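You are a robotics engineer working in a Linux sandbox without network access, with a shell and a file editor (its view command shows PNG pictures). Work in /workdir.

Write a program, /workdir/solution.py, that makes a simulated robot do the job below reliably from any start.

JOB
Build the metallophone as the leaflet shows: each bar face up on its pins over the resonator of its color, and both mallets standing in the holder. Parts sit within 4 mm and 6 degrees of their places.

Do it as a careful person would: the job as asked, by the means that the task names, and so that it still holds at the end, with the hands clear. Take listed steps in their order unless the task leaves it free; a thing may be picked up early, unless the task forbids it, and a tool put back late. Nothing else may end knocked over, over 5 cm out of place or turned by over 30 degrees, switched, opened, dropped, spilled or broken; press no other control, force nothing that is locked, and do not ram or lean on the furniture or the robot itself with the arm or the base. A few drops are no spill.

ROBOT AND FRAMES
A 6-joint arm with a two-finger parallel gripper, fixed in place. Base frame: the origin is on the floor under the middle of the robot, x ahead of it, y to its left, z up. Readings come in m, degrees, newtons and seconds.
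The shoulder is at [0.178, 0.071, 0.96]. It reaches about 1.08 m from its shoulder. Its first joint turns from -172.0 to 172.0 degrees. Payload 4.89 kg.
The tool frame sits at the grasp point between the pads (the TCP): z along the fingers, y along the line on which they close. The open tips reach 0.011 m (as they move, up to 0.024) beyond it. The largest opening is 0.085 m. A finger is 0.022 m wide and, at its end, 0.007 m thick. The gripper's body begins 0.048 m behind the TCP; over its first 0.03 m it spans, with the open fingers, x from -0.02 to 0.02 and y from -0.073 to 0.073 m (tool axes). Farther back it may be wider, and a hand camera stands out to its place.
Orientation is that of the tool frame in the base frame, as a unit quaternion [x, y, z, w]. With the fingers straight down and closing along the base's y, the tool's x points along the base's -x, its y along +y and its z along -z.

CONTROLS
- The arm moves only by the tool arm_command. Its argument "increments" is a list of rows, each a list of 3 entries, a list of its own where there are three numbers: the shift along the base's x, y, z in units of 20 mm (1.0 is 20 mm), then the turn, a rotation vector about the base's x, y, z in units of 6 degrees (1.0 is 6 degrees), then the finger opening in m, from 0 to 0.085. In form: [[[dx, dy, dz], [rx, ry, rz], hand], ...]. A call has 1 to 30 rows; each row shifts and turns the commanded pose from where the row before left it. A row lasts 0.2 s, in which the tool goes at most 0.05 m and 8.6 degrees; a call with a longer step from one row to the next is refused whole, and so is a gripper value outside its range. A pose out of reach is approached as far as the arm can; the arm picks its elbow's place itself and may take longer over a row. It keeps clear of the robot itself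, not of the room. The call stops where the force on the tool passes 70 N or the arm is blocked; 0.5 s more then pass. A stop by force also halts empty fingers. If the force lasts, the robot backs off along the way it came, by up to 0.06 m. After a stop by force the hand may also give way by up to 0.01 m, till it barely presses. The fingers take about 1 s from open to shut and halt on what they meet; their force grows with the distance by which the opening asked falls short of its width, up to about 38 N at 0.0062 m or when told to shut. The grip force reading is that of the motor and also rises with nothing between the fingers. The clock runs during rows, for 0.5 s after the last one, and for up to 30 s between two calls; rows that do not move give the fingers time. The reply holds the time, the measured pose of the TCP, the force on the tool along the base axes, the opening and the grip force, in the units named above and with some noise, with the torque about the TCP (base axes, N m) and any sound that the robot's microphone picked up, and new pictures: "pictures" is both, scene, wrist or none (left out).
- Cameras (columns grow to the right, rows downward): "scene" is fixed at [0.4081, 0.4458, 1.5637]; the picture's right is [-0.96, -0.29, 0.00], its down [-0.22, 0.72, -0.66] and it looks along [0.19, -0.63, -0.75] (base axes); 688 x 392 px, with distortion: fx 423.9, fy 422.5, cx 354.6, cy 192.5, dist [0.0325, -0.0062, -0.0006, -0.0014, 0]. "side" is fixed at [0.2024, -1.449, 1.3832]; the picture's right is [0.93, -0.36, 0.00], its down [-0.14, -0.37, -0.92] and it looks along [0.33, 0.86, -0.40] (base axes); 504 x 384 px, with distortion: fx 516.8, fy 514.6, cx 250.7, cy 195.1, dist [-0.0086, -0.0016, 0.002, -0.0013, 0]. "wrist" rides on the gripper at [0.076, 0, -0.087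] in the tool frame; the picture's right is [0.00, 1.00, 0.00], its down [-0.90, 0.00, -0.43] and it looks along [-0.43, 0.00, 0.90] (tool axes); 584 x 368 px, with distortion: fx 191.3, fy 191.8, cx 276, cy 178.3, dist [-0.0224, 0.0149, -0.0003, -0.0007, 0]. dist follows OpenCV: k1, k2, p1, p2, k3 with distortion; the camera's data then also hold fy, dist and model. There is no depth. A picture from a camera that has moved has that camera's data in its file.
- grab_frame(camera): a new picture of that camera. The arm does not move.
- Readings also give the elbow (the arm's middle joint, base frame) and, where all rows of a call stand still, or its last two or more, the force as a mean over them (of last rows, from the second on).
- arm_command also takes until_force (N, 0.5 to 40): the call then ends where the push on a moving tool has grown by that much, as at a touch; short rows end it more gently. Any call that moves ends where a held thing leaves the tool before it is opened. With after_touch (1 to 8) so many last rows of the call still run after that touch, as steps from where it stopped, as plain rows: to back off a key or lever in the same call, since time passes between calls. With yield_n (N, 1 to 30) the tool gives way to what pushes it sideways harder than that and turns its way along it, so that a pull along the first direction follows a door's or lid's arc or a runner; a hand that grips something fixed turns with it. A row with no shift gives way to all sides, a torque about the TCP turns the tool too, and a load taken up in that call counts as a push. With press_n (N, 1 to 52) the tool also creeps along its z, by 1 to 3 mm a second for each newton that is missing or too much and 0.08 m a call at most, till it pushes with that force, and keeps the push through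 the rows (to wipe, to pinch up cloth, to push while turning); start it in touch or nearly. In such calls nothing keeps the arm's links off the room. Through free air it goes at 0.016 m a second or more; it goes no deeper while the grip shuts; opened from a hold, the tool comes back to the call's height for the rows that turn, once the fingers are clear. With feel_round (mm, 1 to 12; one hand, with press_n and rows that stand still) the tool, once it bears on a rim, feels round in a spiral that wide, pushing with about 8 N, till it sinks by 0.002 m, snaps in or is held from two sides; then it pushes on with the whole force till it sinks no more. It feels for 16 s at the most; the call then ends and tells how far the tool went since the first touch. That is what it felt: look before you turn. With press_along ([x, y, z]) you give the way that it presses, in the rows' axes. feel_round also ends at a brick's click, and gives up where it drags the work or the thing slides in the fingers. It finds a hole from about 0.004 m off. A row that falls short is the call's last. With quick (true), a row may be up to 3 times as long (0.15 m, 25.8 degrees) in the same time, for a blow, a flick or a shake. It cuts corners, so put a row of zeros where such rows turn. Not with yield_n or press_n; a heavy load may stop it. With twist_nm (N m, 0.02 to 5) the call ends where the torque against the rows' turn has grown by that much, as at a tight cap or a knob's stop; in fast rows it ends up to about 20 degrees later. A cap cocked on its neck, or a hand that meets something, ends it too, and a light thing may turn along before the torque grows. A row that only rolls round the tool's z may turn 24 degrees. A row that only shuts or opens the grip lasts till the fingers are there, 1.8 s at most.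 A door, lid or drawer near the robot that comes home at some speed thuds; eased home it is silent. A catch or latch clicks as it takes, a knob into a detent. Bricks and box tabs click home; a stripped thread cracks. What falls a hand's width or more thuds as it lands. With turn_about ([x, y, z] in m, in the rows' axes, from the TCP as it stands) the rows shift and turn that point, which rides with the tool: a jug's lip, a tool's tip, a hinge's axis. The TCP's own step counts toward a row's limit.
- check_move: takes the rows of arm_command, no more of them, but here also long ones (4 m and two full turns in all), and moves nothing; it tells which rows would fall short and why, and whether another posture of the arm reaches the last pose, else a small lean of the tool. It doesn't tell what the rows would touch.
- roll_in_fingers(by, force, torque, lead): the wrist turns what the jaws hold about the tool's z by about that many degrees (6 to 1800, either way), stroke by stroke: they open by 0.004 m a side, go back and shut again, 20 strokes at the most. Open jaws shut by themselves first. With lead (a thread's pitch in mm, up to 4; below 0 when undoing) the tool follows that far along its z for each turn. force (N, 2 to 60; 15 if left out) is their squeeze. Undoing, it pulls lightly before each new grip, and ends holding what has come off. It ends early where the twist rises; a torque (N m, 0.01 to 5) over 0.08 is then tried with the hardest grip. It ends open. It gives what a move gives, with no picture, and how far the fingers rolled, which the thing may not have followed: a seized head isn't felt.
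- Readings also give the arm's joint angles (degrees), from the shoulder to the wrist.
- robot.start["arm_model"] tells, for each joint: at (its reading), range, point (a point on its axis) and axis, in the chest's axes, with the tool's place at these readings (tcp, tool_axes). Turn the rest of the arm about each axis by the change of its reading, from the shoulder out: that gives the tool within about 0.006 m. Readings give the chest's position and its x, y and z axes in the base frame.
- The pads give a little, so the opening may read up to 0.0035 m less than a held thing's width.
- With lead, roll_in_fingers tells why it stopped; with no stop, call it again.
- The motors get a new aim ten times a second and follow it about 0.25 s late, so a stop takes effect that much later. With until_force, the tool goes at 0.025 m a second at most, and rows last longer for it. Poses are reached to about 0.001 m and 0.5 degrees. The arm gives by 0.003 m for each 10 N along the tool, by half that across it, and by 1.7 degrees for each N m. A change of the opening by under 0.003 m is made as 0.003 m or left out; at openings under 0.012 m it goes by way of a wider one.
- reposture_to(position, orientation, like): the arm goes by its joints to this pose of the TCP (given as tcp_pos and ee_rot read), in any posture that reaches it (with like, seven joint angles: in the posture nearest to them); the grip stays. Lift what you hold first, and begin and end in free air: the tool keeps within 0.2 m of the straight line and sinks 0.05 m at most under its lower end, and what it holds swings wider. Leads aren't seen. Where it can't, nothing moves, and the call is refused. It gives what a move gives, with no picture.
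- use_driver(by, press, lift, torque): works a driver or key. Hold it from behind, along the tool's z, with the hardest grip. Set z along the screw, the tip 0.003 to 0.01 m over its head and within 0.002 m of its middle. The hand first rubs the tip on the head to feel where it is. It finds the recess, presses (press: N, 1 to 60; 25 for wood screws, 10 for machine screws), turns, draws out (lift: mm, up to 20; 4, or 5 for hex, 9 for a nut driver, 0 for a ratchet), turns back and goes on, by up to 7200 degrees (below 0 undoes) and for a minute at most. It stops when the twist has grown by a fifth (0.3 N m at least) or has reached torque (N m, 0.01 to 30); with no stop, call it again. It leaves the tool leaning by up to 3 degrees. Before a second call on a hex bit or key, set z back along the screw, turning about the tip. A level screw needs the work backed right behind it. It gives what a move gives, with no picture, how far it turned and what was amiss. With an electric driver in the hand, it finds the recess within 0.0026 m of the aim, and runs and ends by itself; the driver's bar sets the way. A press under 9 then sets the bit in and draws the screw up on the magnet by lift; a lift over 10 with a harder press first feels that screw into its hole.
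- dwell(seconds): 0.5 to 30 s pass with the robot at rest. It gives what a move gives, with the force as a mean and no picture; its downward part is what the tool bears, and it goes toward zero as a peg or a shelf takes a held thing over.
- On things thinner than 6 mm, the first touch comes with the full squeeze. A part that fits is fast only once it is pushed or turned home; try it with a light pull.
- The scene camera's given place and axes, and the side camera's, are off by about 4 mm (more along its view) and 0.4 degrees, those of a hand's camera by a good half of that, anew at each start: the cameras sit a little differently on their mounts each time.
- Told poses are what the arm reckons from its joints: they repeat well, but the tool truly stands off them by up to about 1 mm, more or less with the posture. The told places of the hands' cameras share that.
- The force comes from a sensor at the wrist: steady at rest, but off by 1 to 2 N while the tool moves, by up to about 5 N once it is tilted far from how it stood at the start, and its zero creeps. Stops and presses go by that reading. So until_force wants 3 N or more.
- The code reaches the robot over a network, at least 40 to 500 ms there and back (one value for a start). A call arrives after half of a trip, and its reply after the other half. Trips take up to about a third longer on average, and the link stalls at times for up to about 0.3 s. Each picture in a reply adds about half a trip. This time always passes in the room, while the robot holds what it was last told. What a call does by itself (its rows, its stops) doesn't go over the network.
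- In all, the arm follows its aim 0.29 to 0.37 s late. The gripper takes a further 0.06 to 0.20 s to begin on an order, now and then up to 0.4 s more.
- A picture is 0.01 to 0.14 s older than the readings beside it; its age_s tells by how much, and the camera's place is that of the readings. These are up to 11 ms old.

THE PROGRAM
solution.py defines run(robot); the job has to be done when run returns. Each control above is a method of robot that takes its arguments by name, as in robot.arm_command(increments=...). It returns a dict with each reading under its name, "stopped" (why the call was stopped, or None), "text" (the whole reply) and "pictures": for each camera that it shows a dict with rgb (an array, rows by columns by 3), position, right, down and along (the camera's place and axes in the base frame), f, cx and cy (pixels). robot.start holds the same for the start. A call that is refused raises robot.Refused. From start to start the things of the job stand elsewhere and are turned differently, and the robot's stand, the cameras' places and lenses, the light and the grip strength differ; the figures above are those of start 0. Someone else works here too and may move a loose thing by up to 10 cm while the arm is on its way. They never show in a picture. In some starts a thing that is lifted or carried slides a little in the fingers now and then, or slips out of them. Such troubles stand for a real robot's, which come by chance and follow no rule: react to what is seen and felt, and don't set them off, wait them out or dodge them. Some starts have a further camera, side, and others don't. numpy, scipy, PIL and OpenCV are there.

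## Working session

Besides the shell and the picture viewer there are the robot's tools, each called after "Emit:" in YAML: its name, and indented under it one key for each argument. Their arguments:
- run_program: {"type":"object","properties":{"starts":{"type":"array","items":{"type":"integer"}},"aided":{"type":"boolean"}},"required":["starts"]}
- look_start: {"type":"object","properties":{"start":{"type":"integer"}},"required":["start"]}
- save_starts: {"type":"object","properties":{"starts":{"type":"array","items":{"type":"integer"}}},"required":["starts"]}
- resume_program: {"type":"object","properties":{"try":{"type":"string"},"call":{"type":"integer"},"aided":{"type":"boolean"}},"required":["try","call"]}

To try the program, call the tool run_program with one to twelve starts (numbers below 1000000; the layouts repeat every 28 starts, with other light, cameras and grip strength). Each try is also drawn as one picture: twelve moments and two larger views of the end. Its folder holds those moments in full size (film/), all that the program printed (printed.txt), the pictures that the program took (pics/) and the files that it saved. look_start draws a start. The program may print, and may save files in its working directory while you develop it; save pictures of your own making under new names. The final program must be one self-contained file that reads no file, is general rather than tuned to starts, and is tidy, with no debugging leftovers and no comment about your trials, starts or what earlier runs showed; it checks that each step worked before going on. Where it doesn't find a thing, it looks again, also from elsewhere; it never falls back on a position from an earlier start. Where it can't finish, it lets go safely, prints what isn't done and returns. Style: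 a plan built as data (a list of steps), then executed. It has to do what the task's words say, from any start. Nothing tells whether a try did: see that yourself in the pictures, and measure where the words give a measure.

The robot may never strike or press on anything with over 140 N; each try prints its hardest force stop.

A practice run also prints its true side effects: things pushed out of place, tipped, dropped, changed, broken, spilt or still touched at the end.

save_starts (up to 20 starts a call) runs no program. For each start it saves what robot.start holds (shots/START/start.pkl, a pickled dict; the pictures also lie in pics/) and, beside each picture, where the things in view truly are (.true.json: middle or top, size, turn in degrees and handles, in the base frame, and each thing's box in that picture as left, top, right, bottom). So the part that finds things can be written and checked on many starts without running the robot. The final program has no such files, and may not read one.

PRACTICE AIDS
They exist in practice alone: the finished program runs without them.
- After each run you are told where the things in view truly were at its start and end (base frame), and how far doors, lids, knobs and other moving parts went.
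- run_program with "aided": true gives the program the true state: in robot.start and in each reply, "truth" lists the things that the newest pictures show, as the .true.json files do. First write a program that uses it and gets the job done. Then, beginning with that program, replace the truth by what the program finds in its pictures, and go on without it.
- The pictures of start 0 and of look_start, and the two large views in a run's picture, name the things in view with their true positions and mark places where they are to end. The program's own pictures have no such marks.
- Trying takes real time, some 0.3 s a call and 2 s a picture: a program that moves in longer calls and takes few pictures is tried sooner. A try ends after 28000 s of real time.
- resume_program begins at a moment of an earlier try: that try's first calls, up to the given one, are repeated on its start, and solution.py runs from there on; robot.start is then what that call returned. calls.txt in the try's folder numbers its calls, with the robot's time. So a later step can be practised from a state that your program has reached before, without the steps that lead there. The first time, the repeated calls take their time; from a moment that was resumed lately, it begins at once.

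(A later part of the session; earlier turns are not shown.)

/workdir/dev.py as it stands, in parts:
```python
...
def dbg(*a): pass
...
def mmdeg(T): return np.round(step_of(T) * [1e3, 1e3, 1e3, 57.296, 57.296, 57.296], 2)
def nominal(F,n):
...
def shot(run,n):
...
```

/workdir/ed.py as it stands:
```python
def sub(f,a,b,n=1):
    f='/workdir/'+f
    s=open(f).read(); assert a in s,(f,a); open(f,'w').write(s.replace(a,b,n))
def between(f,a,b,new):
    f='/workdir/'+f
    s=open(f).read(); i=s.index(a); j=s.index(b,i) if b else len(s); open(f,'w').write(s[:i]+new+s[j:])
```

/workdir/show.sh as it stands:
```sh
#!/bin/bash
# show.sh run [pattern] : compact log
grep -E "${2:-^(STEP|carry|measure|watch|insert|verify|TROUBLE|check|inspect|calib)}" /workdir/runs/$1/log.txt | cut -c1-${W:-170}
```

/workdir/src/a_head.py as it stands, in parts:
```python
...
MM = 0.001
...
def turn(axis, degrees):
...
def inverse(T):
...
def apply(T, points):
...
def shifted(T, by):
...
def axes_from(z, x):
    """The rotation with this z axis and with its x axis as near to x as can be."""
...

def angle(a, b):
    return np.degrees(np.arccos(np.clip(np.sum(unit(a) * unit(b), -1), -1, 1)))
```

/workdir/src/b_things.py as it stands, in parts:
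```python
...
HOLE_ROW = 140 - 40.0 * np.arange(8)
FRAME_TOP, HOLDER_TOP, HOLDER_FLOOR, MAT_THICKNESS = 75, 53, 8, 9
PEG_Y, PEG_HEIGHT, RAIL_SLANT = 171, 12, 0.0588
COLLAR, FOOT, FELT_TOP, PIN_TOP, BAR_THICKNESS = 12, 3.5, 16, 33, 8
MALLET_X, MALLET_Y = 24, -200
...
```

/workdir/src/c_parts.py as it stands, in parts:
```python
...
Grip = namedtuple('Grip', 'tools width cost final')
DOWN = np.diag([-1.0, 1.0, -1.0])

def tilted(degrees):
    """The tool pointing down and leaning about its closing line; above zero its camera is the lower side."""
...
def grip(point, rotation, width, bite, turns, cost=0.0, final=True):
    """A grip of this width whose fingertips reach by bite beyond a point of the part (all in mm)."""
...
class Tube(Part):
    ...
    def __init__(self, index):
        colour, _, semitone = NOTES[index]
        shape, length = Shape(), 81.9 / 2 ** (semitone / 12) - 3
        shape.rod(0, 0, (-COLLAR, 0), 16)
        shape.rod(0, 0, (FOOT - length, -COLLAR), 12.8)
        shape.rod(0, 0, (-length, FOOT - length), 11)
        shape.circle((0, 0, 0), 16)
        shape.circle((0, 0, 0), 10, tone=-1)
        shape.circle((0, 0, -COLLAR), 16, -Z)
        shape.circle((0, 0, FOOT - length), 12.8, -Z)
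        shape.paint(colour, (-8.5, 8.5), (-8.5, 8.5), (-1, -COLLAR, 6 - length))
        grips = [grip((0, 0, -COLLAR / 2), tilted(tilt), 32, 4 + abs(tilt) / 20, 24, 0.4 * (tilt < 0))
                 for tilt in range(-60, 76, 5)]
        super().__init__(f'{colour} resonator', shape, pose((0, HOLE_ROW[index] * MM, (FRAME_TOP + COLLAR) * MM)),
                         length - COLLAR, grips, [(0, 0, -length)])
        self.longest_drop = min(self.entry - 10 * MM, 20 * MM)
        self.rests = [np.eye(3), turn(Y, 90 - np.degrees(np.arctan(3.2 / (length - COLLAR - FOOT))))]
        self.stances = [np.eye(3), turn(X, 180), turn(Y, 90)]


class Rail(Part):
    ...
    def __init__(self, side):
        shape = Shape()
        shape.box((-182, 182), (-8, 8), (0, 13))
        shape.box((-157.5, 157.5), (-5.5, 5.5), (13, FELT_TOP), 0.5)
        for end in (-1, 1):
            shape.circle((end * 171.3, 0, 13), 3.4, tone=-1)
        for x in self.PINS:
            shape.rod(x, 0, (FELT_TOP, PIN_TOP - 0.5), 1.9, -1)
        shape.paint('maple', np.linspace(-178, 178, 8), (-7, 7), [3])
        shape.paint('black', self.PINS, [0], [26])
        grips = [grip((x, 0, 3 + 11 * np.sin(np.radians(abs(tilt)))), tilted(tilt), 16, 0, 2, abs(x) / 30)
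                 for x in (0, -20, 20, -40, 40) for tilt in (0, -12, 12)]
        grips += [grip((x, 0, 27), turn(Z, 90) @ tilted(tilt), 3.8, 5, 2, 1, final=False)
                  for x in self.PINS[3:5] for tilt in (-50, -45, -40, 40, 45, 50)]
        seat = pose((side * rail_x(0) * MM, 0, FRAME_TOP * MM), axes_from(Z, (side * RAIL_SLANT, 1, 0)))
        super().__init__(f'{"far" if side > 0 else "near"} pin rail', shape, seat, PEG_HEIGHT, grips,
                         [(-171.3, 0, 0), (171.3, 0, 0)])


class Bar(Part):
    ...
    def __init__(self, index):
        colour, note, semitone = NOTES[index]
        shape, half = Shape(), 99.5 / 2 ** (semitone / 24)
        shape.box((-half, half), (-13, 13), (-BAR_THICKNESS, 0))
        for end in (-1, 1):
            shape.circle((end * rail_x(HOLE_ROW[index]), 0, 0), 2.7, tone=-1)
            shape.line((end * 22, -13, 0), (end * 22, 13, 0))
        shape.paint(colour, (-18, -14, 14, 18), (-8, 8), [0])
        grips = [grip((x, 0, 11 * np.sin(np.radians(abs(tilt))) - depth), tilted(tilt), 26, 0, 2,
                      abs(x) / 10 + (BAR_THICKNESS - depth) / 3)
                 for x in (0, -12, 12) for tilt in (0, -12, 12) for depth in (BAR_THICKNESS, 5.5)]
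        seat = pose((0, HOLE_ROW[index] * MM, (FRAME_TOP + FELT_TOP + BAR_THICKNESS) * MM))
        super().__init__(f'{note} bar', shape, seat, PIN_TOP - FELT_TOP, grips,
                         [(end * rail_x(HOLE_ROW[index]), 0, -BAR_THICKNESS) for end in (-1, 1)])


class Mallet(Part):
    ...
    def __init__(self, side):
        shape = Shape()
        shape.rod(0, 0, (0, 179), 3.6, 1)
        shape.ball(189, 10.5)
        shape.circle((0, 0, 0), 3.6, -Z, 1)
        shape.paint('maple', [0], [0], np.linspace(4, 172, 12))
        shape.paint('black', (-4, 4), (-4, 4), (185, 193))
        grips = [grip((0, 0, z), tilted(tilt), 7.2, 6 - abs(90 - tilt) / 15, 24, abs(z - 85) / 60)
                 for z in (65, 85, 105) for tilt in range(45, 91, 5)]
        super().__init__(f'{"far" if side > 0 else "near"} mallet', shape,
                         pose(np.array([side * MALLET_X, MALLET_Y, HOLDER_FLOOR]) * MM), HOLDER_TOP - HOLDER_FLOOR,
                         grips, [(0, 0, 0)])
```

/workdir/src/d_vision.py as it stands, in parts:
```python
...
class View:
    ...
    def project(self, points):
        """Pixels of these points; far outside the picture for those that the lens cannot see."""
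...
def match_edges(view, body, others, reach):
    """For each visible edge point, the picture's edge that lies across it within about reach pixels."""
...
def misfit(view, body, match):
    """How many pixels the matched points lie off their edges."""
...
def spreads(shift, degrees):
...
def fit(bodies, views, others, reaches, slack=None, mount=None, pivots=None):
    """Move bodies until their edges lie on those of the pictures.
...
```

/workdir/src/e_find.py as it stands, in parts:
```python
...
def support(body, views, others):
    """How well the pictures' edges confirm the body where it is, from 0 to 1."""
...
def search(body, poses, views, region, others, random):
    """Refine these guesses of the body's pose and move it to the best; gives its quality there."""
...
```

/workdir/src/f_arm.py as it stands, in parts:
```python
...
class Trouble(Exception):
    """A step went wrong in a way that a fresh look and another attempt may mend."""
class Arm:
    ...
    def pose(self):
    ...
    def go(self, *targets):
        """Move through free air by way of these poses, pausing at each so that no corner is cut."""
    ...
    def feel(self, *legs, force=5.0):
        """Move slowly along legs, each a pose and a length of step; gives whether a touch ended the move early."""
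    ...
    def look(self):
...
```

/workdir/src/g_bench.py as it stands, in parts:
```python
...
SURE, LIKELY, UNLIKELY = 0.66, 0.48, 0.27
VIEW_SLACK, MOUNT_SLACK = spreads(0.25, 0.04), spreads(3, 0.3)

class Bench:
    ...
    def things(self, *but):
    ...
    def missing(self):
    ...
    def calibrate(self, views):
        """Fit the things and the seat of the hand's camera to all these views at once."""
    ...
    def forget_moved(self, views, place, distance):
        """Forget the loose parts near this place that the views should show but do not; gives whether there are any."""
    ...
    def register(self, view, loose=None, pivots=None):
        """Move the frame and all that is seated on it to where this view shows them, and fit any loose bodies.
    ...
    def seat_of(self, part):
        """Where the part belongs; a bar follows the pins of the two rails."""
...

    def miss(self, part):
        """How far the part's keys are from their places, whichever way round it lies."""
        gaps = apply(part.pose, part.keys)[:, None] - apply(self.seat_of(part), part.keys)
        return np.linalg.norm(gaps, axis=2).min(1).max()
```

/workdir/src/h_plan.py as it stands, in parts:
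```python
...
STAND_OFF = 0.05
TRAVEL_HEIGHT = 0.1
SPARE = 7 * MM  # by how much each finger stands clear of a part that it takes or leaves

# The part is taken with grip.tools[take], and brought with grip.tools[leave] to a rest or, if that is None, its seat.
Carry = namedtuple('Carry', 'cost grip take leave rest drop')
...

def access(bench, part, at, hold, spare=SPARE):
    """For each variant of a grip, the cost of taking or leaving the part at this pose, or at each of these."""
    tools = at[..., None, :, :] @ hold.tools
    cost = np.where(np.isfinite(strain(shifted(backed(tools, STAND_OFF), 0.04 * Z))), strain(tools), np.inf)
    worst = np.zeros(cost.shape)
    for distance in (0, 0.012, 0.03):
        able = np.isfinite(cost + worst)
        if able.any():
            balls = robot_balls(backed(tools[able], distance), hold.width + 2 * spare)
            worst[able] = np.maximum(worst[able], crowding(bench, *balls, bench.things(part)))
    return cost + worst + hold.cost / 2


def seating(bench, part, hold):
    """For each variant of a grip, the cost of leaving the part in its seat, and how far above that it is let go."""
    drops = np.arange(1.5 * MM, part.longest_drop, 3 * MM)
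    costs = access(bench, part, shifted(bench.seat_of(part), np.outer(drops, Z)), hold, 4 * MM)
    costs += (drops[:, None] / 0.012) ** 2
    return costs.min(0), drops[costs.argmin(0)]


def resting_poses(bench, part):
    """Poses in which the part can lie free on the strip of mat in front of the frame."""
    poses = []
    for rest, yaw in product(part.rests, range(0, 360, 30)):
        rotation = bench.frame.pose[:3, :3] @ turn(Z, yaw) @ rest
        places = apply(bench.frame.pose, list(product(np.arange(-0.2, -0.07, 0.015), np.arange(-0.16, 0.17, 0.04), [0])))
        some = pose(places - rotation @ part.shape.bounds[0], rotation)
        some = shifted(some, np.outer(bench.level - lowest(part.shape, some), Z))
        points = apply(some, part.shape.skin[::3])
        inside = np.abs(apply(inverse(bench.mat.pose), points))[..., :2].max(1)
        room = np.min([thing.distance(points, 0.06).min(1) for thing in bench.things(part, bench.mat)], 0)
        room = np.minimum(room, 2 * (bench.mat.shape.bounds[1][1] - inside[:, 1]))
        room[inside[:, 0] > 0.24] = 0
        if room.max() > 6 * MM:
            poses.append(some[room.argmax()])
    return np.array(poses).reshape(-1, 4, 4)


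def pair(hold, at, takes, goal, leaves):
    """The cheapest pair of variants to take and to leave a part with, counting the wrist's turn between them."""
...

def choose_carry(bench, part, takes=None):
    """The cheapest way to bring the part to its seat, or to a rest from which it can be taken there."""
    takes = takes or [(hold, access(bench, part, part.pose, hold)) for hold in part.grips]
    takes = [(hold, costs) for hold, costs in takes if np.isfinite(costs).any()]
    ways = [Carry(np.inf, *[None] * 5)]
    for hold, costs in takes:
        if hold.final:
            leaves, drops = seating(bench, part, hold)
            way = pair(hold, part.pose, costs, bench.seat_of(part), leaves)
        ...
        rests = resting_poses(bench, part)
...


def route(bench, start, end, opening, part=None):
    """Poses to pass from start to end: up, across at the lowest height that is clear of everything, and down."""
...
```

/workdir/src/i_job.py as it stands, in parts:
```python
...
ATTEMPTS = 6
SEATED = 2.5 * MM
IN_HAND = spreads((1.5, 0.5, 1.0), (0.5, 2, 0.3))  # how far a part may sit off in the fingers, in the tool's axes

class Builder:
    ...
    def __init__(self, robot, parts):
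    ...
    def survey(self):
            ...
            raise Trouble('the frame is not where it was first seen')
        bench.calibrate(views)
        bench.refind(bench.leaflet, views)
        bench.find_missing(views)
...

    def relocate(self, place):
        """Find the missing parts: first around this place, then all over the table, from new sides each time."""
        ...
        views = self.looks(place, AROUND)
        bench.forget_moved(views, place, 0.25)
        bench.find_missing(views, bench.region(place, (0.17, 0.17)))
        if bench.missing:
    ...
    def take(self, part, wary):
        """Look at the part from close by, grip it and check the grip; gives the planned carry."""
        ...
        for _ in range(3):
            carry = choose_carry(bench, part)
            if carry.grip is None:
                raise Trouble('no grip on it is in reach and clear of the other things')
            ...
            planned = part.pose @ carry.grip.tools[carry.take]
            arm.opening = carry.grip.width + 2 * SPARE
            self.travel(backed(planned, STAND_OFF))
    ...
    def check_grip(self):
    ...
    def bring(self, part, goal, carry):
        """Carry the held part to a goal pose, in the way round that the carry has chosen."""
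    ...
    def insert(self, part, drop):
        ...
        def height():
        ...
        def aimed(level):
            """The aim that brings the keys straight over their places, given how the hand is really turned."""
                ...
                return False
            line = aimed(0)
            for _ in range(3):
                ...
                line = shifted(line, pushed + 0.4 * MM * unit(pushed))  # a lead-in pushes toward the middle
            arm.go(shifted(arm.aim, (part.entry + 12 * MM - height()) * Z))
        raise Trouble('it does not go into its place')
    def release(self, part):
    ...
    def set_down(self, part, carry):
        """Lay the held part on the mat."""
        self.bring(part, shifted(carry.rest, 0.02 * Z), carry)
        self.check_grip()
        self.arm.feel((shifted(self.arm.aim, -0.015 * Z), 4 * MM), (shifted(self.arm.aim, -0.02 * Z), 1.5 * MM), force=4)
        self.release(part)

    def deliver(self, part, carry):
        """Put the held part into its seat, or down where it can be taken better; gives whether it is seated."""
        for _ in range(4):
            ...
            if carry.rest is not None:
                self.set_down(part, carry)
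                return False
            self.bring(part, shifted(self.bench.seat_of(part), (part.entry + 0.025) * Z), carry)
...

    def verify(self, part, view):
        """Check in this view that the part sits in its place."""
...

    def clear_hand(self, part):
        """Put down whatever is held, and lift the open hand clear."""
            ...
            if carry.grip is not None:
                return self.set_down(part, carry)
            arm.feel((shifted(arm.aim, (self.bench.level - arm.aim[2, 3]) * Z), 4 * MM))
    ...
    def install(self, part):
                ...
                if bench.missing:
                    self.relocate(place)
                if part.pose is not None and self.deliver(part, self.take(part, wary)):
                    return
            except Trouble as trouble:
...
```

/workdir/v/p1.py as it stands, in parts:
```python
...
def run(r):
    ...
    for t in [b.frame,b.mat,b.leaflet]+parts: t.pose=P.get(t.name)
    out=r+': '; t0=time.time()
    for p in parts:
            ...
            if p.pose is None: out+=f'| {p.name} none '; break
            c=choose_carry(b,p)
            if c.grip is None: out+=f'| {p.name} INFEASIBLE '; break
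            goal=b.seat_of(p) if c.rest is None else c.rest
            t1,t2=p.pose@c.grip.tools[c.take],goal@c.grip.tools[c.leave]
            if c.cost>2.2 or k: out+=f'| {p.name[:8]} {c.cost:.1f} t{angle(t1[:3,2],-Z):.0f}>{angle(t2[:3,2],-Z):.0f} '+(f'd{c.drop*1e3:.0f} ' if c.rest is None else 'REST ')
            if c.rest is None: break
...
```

View /workdir/v/a.png

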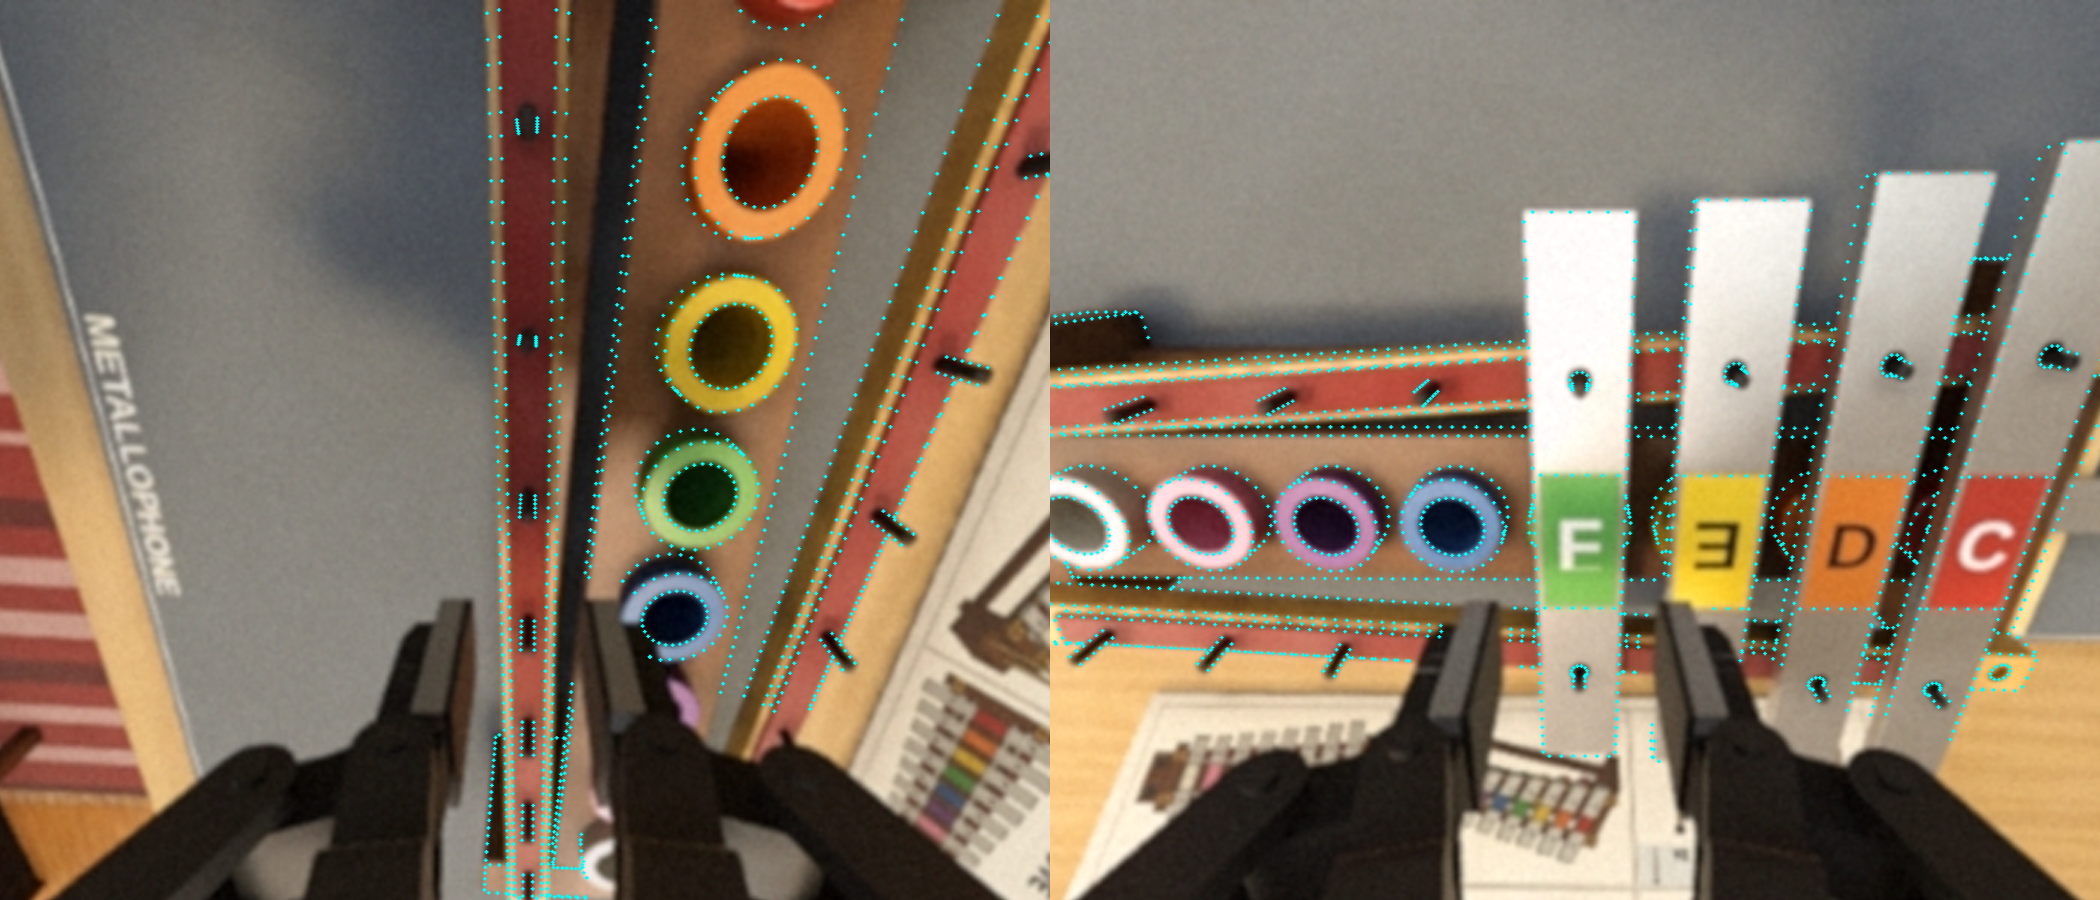

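```bash
cd /workdir && export OMP_NUM_THREADS=1 && ls runs/012_start3/shot* | wc -l; cat > /tmp/h.py <<'EOF'
from dev import *
import dev
for dev.FRAME_TOP,dev.FELT_TOP,dev.HOLDER_TOP in ((76,16,54),):
    b=nominal((.8487,-.1011,.7486),14); V=[shot('012_start3',n) for n in range(73,89)]
    m=V[0].mount.copy()
    for v in V: v.mount=m
    b.mat.pose=pose((.8487-.0588,-.1011-.0151,.7486),turn(Z,90))
    loose={t:spreads(2,1) for t in b.things()}
    fit(loose,V,b.things(),(4,3,2,1.5),slack=VIEW_SLACK,mount=MOUNT_SLACK)
    print(mmdeg(m),b.frame.pose[:3,3], mmdeg(inverse(b.frame.pose)@b.mat.pose))
    for p in b.parts[:14]: print(p.name,mmdeg(inverse(b.frame.pose@p.seat)@p.pose),round(support(p,V,b.things()),2))
# per-edge-group residuals
def groups(body):
    R={}
    for v in V:
        mt=match_edges(v,body,b.things(),2.0)
        if not len(mt.points): continue
        P=apply(body.pose,mt.points); e=-misfit(v,body,mt)
        J=np.stack([np.sum((v.project(P+1e-4*body.pose[:3,k])-v.project(P))*mt.normals,1)*10 for k in range(3)],1)
        for p,j,r,w in zip(mt.points*1e3,J,e,mt.found*mt.weights/(1+e**2)): R.setdefault(key(p),[]).append(np.r_[j*np.sign(p+1e-6),r,w])
    for k,a in sorted(R.items()):
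        a=np.array(a)
        if len(a)>40: print(body.name,k,len(a),np.linalg.solve((a[:,:3].T*a[:,4])@a[:,:3]+np.eye(3)*2,(a[:,:3].T*a[:,4])@a[:,3]).round(2))
key=lambda p:(round(abs(p[1]),1) if p[2]<16.6 else 0,round(p[2],1) if p[2]<16.6 else 99)
groups(b.parts[8]); groups(b.parts[9])
key=lambda p:(round(p[2]),round(abs(p[1]))) if abs(p[1])>12.9 else (round(p[2]),-round(abs(p[0])/10))
groups(b.parts[12]); groups(b.parts[13])
EOF
python - < /tmp/h.py
```

```text
143
[ 0.37 -1.22  3.41 -0.26 -0.02  0.04] [ 0.8486 -0.1011  0.749 ] [-58.5  -17.64   0.02  -0.02   0.02  89.97]
red resonator [0.22 0.16 0.43 0.52 0.18 0.01] 0.46
orange resonator [-0.24 -0.08 -0.8  -0.13  0.45  0.01] 0.5
yellow resonator [ 0.05  0.07 -0.14  0.36  0.62  0.01] 0.63
green resonator [ 0.62  0.49 -1.21  0.08  0.39  0.01] 0.67
blue resonator [ 0.12 -0.15  0.16  0.37  0.28  0.01] 0.84
purple resonator [-0.09  0.08  0.17  0.17  0.31  0.01] 0.84
pink resonator [-0.22  0.02  0.21  0.18 -0.12  0.01] 0.83
white resonator [-0.07 -0.47  0.18 -0.16 -0.48  0.01] 0.83
far pin rail [ 0.63 -0.17  0.88 -0.38  0.01  0.07] 0.83
near pin rail [ 0.62  0.02  1.05  0.49 -0.01  0.17] 0.81
low C bar [-0.99  0.59  1.03  1.05  0.16  0.42] 0.78
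D bar [-0.74  1.14  1.26  0.85  0.11  0.37] 0.79
E bar [-0.6   0.82  1.24  0.57  0.19  0.48] 0.76
F bar [-0.76  0.78  1.22  0.74  0.08  0.27] 0.83
far pin rail (0, 99) 668 [-0.05 -0.27 -0.  ]
far pin rail (np.float64(0.9), np.float64(13.0)) 58 [ 0.06 -0.31  0.19]
far pin rail (np.float64(2.4), np.float64(13.0)) 58 [ 0.17 -0.23  0.09]
far pin rail (np.float64(3.3), np.float64(13.0)) 58 [ 0.13 -0.14  0.16]
far pin rail (np.float64(5.5), np.float64(13.0)) 501 [-0.    0.22  0.74]
far pin rail (np.float64(5.5), np.float64(16.0)) 924 [0.   0.08 0.16]
far pin rail (np.float64(8.0), np.float64(0.0)) 551 [ 0.   -0.21 -0.21]
far pin rail (np.float64(8.0), np.float64(13.0)) 884 [ 0.    0.04 -0.32]
near pin rail (0, 99) 649 [-0.01 -0.17  0.  ]
near pin rail (np.float64(0.9), np.float64(13.0)) 49 [ 0.09 -0.48  0.13]
near pin rail (np.float64(2.4), np.float64(13.0)) 48 [ 0.05 -0.13  0.08]
near pin rail (np.float64(3.3), np.float64(13.0)) 47 [-0.   -0.03  0.18]
near pin rail (np.float64(5.5), np.float64(13.0)) 468 [0.   0.14 0.55]
near pin rail (np.float64(5.5), np.float64(16.0)) 895 [0.   0.16 0.28]
near pin rail (np.float64(8.0), np.float64(0.0)) 567 [ 0.   -0.19 -0.78]
near pin rail (np.float64(8.0), np.float64(13.0)) 903 [0.   0.18 0.05]
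E bar (-8, 13) 391 [ 0.   -0.5   0.52]
E bar (0, -9) 96 [ 0.04 -0.   -0.32]
E bar (0, -5) 161 [0.09 0.03 0.03]
E bar (0, -2) 102 [0.04 0.   0.14]
E bar (0, 13) 761 [ 0.    0.13 -0.12]
F bar (-8, 13) 363 [-0.   -0.22  0.21]
F bar (0, -9) 117 [ 0.02 -0.   -0.31]
F bar (0, -5) 160 [ 0.09  0.03 -0.01]
F bar (0, -2) 119 [-0.05 -0.    0.09]
F bar (0, 13) 842 [ 0.    0.18 -0.14]
```

```bash
cd /workdir && export OMP_NUM_THREADS=1
cat > /tmp/e7.py <<'EOF'
from ed import *
sub('src/b_things.py','MAT_THICKNESS = 75, 53, 8, 9','MAT_THICKNESS = 76, 54, 8, 9')
sub('src/b_things.py','COLLAR, FOOT, FELT_TOP, PIN_TOP, BAR_THICKNESS = 12, 3.5, 16, 33, 8','COLLAR, FOOT, RAIL_TOP, FELT_TOP, PIN_TOP, BAR_THICKNESS = 12, 3.5, 14, 17, 33, 8')
sub('src/c_parts.py','(-8, 8), (0, 13))','(-8, 8), (0, RAIL_TOP))')
sub('src/c_parts.py','(13, FELT_TOP)','(RAIL_TOP, FELT_TOP)')
sub('src/c_parts.py','(end * 171.3, 0, 13)','(end * 171.3, 0, RAIL_TOP)')
between('src/i_job.py','            line = aimed(0)','            arm.go(shifted(arm.aim, (part.entry + 12','''            middle = aimed(0)
            for offset in PECKS @ axes_from(Z, arm.aim[:3, 0] + arm.aim[:3, 2]).T:
                line, start = shifted(middle, offset), min(height() + 2 * MM, part.entry + 3 * MM)
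                arm.feel((shifted(line, start * Z), 1.5 * MM), (shifted(line, max(start - 10 * MM, drop) * Z), 1.5 * MM),
                         (shifted(line, drop * Z), 4 * MM), force=10)
                pushed = (arm.pose[:3, 3] - line[:3, 3]) * (X + Y)
                dbg('insert', round(height() * 1e3, 1), round(part.entry * 1e3), round(drop * 1e3, 1), (pushed * 1e3).round(1), ((apply(arm.pose @ self.in_hand, part.keys) - apply(bench.seat_of(part), part.keys)) * 1e3).round(1).tolist(), arm.reply['ft_force'], (arm.aim[:3, 0]).round(1))  #dbg
                self.check_grip()
                if height() < drop + 3 * MM:
                    return True
                if height() > part.entry - 1.5 * MM:
                    break
                if np.linalg.norm(pushed) > 0.8 * MM:  # a lead-in pushes toward the middle
                    middle = shifted(middle, pushed)
''')
sub('src/i_job.py','SEATED = 2.5 * MM\n','PECKS = 0.8 * MM * np.array([0 * X, X, -X, Y, -Y])  # sideways offsets to try where a part catches\n')
between('src/i_job.py','    def verify','    def clear_hand','''    def verify(self, part):
        """Look whether the part that was just let go sits in its place."""
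        view, part.pose = self.arm.look(), self.bench.seat_of(part)
        self.bench.register(view)
        if not self.bench.sits(part, [view]):
            raise Trouble('it does not sit in its place')

''')
sub('src/i_job.py','''                self.release(part)
                return self.verify(part, self.arm.look())''','''                self.release(part)
                return self.verify(part)''')
sub('src/i_job.py','''where it can be taken better; gives whether it is seated."""''','''where it can be taken better."""''')
sub('src/i_job.py','''                self.set_down(part, carry)
                return False''','''                return self.set_down(part, carry)''')
sub('src/i_job.py','''                    self.relocate(place)
                if part.pose is not None and self.deliver(part, self.take(part, wary)):
                    return''','''                    self.relocate(place, part)
                if part.pose is not None and not part.seated:
                    self.deliver(part, self.take(part, wary))
                if part.seated:
                    return''')
sub('src/i_job.py','def relocate(self, place):','def relocate(self, place, part):')
sub('src/i_job.py','''        bench.forget_moved(views, place, 0.25)
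''','''        if part.pose is None:
            bench.sits(part, views)
        bench.forget_moved(views, place, 0.25)
''')
sub('src/i_job.py','''            carry = choose_carry(bench, part)
            if carry.grip is None:''','''            for spare in SPARES:
                carry = choose_carry(bench, part, [(hold, access(bench, part, part.pose, hold, spare)) for hold in part.grips])
                if carry.cost < 12:
                    break
            if carry.grip is None:''')
sub('src/i_job.py','carry.grip.width + 2 * SPARE','carry.grip.width + 2 * spare')
sub('src/h_plan.py','SPARE = 7 * MM  # by how much each finger stands clear of a part that it takes or leaves','SPARES = 7 * MM, 4 * MM  # by how much each finger stands clear of a part, where there is room and where there is little')
sub('src/h_plan.py','hold, spare=SPARE)','hold, spare=SPARES[1])')
sub('src/h_plan.py',', hold, 4 * MM)',', hold)',2)
sub('src/h_plan.py','def choose_carry(bench, part, takes=None):','def choose_carry(bench, part, takes):')
sub('src/h_plan.py','''    takes = takes or [(hold, access(bench, part, part.pose, hold)) for hold in part.grips]
''','')
sub('src/h_plan.py','''or to a rest from which it can be taken there."""''','''or to a rest from which it can be taken there.

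    takes lists the grips to choose from, each with what it costs to take the part with its variants.
    """''')
sub('src/g_bench.py','''    def miss(self, part):
        """How far the part's keys are from their places, whichever way round it lies."""
        gaps = apply(part.pose, part.keys)[:, None] - apply(self.seat_of(part), part.keys)
        return np.linalg.norm(gaps, axis=2).min(1).max()
''','''    def sits(self, part, views):
        """Check whether these views show the part in its seat; if not, it counts as missing."""
        part.pose = seat = self.seat_of(part)
        fit({part: spreads(1, 1.5)}, views, self.things(), (3, 2, 1.5))
        miss = np.linalg.norm(apply(part.pose, part.keys) - apply(seat, part.keys), axis=1).max()
        part.seated = miss < SEATED and support(part, views, self.things()) > LIKELY
        dbg('verify', part.name, round(support(part, views, self.things()), 2), round(miss * 1e3, 1), mmdeg(inverse(seat) @ part.pose), part.seated)  #dbg
        part.pose = seat if part.seated else None
        if part.seated:
            fit({part: spreads((0.3, 0.3, 0.01), (0.01, 0.01, 0.2))}, views, self.things(), (2, 1.5))
        return part.seated
''')
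sub('src/g_bench.py','VIEW_SLACK, MOUNT','SEATED = 3 * MM\nVIEW_SLACK, MOUNT')
between('src/i_job.py',"        bench.calibrate(views)\n        dbg('inspect'","\n\ndef run","""        for part in bench.parts:
            bench.sits(part, views)
""")
sub('v/p1.py','c=choose_carry(b,p)','''for sp in SPARES:
                c=choose_carry(b,p,[(h,access(b,p,p.pose,h,sp)) for h in p.grips])
                if c.cost<12: break''')
EOF
python - < /tmp/e7.py; TAIL= ./build.sh; python v/p1.py 007 006_start{14,19,22,25,27,28,29,4,48}
```

```text
1535 solution.pymultiprocessing.pool.RemoteTraceback: 
"""
Traceback (most recent call last):
  File "/workdir/v/p1.py", line 14, in run
    c=choose_carry(b,p,[(h,access(b,p,p.pose,h,sp)) for h in p.grips])
                           ~~~~~~^^^^^^^^^^^^^^^^^
  File "src/h_plan.py", line 32, in access
    worst[able] = np.maximum(worst[able], crowding(bench, *balls, bench.things(part)))
                                          ~~~~~~~~^^^^^^^^^^^^^^^^^^^^^^^^^^^^^^^^^^^
  File "src/h_plan.py", line 17, in crowding
    gaps = [middles[..., 2] - bench.level + MAT_THICKNESS * MM]
            ~~~~~~~~~~~~~~~~^~~~~~~~~~~~~
TypeError: unsupported operand type(s) for -: 'float' and 'NoneType'
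"""

The above exception was the direct cause of the following exception:

Traceback (most recent call last):
  File "/workdir/v/p1.py", line 26, in <module>
    with Pool(2) as p: p.map(run,R,1)
                       ~~~~~^^^^^^^^^
TypeError: unsupported operand type(s) for -: 'float' and 'NoneType'
```

```bash
cd /workdir && export OMP_NUM_THREADS=1 && sed -i "s/    out=r+': '/    b.frame.pose[2,3]-=.001; b.level=b.frame.pose[2,3]; out=r+': '/" v/p1.py && python v/p1.py 007 006_start{19,22,25,27,28,29,4}
```

```text
006_start19: | G bar INFEASIBLE | far mall 6.1 t31>80 d8 | near mal 5.6 t18>80 d5  8s
006_start22: | green re 5.0 t14>65 d10 | far mall 7.1 t35>80 d8 | near mal 5.4 t31>80 d5  8s
006_start25: | yellow resonator INFEASIBLE | near pin rail INFEASIBLE | far mall 5.1 t33>75 d2 | near mal 8.3 t33>75 d14  9s
006_start27: | far mall 9.5 t29>80 d23 | near mal 3.9 t25>70 d2  10s
006_start28: | white resonator INFEASIBLE | far mall 7.2 t41>80 d8 | near mal 5.6 t31>80 d5  9s
006_start29: | far mall 6.9 t31>80 d5 | near mal 4.9 t36>70 d2  9s
006_start4: | pink resonator INFEASIBLE | far mall 7.0 t31>80 d8 | near mal 5.6 t31>80 d5  8s
006_start48: | white re 4.8 t7>65 d10 | far mall 4.2 t26>70 d5 | near mal 3.3 t33>60 d2  9s
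007_start13: | white re 3.1 t48>35 d8 | far mall 102.7 t30>2 REST | far mallet INFEASIBLE | near mal 102.1 t15>2 REST | near mallet INFEASIBLE  11s
007_start18: | white resonator INFEASIBLE | far mall 10.2 t31>80 d23 | near mal 5.2 t33>75 d2  10s
007_start20: | white re 4.4 t4>60 d10 | far mall 4.2 t25>70 d5 | near mal 3.5 t33>60 d2  9s
007_start23: | white re 5.9 t7>75 d10 | far mall 3.6 t33>60 d2 | near mal 3.4 t25>65 d2  10s
007_start38: | far mall 102.7 t30>2 REST | far mallet INFEASIBLE | near mal 5.8 t18>80 d5  10s
007_start9: | far mall 7.3 t30>2 REST | far mall 4.0 t18>70 d2 | near mal 5.7 t18>80 d5  9s
```

```bash
cd /workdir && export OMP_NUM_THREADS=1 && cat > /tmp/e8.py <<'EOF'
from ed import *
sub('src/a_head.py','def angle(a, b):','''def sin(degrees):
    return np.sin(np.radians(degrees))


def cos(degrees):
    return np.cos(np.radians(degrees))


def angle(a, b):''')
sub('src/c_parts.py','''                 for tilt in range(-60, 76, 5)]
''','''                 for tilt in range(-60, 76, 5)]
        grips += [grip((0, 0, z), tilted(side * tilt), 32, 4, 24, AWKWARD + abs(z + 6) / 10, final=tilt < 75)
                  for z in (-1, -6, -11, -16) for side in (-1, 1) for tilt in range(30, 141, 10) if z > -tilt / 4]
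''')
sub('src/c_parts.py','''DOWN = np.diag''','''AWKWARD = 2.0  # grips that cost this much are considered only where the others fail
DOWN = np.diag''')
between('src/c_parts.py',"        grips = [grip((x, 0, 3 + 11","        seat = pose((side",'''        grips = [grip((x, 0, 3 + 11 * sin(abs(tilt))), tilted(tilt), 16, 0, 2, abs(x) / 30)
                 for x in (0, -20, 20, -40, 40) for tilt in (0, -12, 12)]
        grips += [grip((x, side * (11 * cos(tilt) - 6), z), turn(X, -side * tilt) @ turn(Z, yaw) @ DOWN, 3.8, 0, 2,
                       AWKWARD + (z - 23) / 3, final=False)  # by a pin, to right a rail that lies on its side
                  for x in self.PINS[3:5] for side in (-1, 1) for yaw in (-90, 90) for tilt in (45, 55, 65) for z in (23, 26, 29)]
''')
between('src/c_parts.py',"        grips = [grip((x, 0, 11 * np.sin","        seat = pose((0, HOLE",'''        grips = [grip((x, 0, 11 * sin(abs(tilt)) - depth), tilted(tilt), 26, 0, 2, abs(x) / 12 + (BAR_THICKNESS - depth) / 3)
                 for x in (0, -12, 12) for tilt in (0, -12, 12) for depth in (BAR_THICKNESS, 5.5)]
        grips += [grip((x, 0, -4), turn(X, roll) @ DOWN, 26, 13 * sin(abs(roll)) - 4 * cos(roll) + bite, 2,
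                       AWKWARD + 5 - bite + abs(x) / 20, final=False)  # by its edges, for a bar that leans sideways
                  for x in (0, -20, 20) for roll in (-45, -35, -25, 25, 35, 45) for bite in (3, 5)]
''')
between('src/c_parts.py',"        grips = [grip((0, 0, z), tilted(tilt), 7.2","        super().__init__(f'{\"far\" if side > 0 else \"near\"} mallet'",'''        grips = [grip((0, 0, z), tilted(tilt), 7.2, (depth - 11 * cos(tilt)) / sin(tilt), 24, abs(z - 90) / 60 + cost)
                 for z in (70, 90, 110) for tilt in range(50, 91, 5) for depth, cost in ((9, 0), (6, 0.7), (4, AWKWARD))]
''')
between('src/h_plan.py','def seating','def resting_poses','''def letting_go(bench, part, at, hold, longest):
    """For each variant of a grip, the cost of leaving the part at this pose or these, and how far above it is let go."""
    drops = np.arange(1.5 * MM, longest, 3.5 * MM)
    costs = np.array([access(bench, part, shifted(at, drop * Z), hold) + (drop / 0.012) ** 2 for drop in drops])
    return costs.min(0), drops[costs.argmin(0)]


''')
between('src/h_plan.py','def choose_carry','def route','''def choose_carry(bench, part, takes):
    """The cheapest way to bring the part to its seat, or to a rest from which it can be taken there.

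    takes lists the grips to choose from, each with what it costs to take the part with its variants.
    """
    takes = sorted([take for take in takes if np.isfinite(take[1]).any()], key=lambda take: take[1].min())
    best, seat = Carry(np.inf, *[None] * 5), bench.seat_of(part)
    for hold, costs in takes:
        if hold.final and costs.min() < best.cost:
            leaves, drops = letting_go(bench, part, seat, hold, part.longest_drop)
            way = pair(hold, part.pose, costs, seat, leaves)
            best = min(best, Carry(*way, None, drops[way[3]]), key=lambda carry: carry.cost)
    if takes and best.cost > DETOUR:
        rests = resting_poses(bench, part)
        onward = np.full(len(rests), 2.0 * DETOUR)
        for hold in part.grips:
            costs = access(bench, part, rests, hold).min(1)
            if hold.final and hold.cost < AWKWARD and np.any(costs < onward):
                onward = np.minimum(onward, costs + letting_go(bench, part, seat, hold, part.longest_drop)[0].min())
        for hold, costs in takes[:12] if len(rests) else []:
            leaves, drops = letting_go(bench, part, rests, hold, 13 * MM)
            leaves += onward[:, None] + 1
            rest = leaves.min(1).argmin()
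            way = pair(hold, part.pose, costs, rests[rest], leaves[rest])
            best = min(best, Carry(*way, rests[rest], drops[rest, way[3]]), key=lambda carry: carry.cost)
    return best


def choose_take(bench, part):
    """The best carry for a loose part, and by how much each finger is to stand clear of it."""
    options = []
    for limit, spare in product((AWKWARD, np.inf), SPARES):
        takes = [(hold, access(bench, part, part.pose, hold, spare)) for hold in part.grips if hold.cost < limit]
        options.append((choose_carry(bench, part, takes), spare))
        if options[-1][0].cost < DETOUR:
            break
    return min(options, key=lambda option: option[0].cost - option[1] / (2 * MM))


''')
sub('src/h_plan.py','TRAVEL_HEIGHT = 0.1\n','TRAVEL_HEIGHT = 0.1\nDETOUR = 8.0  # the cost from which on it pays to look for a better way\n')
between('src/i_job.py','            for spare in SPARES:','            if carry.grip is None:','            carry, spare = choose_take(bench, part)\n')
sub('src/i_job.py','''        self.bring(part, shifted(carry.rest, 0.02 * Z), carry)''','''        self.bring(part, shifted(carry.rest, (0.02 + carry.drop) * Z), carry)''')
between('v/p1.py','            for sp in SPARES','            if c.grip is None','            c,sp=choose_take(b,p)\n')
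sub('v/p1.py',"else 'REST ')","else f'REST{c.drop*1e3:.0f} ')+(f'g{c.grip.cost:.1f} ' if c.grip.cost>.9 else '')+('tight ' if sp<.005 else '')")
EOF
python - < /tmp/e8.py; python v/p1.py 007 006_start{19,22,25,27,28,29,4}
```

```text
006_start19: | G bar INFEASIBLE | far mall 5.9 t33>75 d5 | near mal 5.0 t36>70 d2  8s
006_start22: | green re 4.9 t14>65 d12 | far mall 7.0 t33>2 REST5 | far mall 3.6 t38>50 d2 | near mal 5.6 t33>75 d5  9s
006_start27: | far mall 5.1 t33>70 d2 | near mal 4.0 t25>70 d2  8s
006_start25: | yellow r 6.5 t15>60 d8 g2.0 | near pin 7.1 t35>55 REST2 g2.0 | near pin 0.9 t0>0 d2 | far mall 5.8 t33>75 d2 g1.0 | near mal 6.9 t30>2 REST5 | near mal 3.7 t38>50 d2 g1.0  10s
006_start29: | far mall 7.0 t33>75 d5 g1.0 | near mal 5.4 t36>70 d2 g1.0  6s
006_start28: | white re 6.6 t11>70 d8 g2.0 | far mall 7.0 t25>2 REST5 | far mall 3.6 t38>50 d2 | near mal 5.6 t33>75 d5  9s
006_start4: | pink res 6.5 t14>70 d8 g2.0 | far mall 6.8 t30>2 REST5 | far mall 3.5 t38>50 d2 | near mal 5.6 t33>75 d5  10s
006_start48: | white re 4.8 t7>65 d12 | far mall 4.2 t26>70 d2 | near mal 3.2 t33>60 d2  9s
007_start13: | white re 3.1 t48>35 d8 | far mall 7.8 t30>2 REST5 tight | far mall 3.7 t38>50 d2 | near mal 7.3 t15>2 REST5 | near mal 3.8 t38>50 d2 g1.0  11s
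007_start20: | white re 4.4 t4>60 d8 | far mall 4.2 t25>70 d2 | near mal 3.5 t33>60 d2  9s
007_start18: | white re 8.1 t17>8 REST2 g2.0 | white re 3.8 t27>55 d8 | far mall 7.1 t30>2 REST5 tight | far mall 3.6 t38>50 d2 | near mal 5.7 t33>75 d5  21s
007_start23: | white re 6.0 t7>75 d12 | far mall 3.6 t33>60 d2 | near mal 3.3 t38>55 d2  9s
007_start38: | far mall 6.3 t33>75 d5 tight | near mal 6.0 t18>80 d2  8s
007_start9: | far mall 6.4 t33>75 d5 | near mal 5.0 t36>70 d2  7s
```

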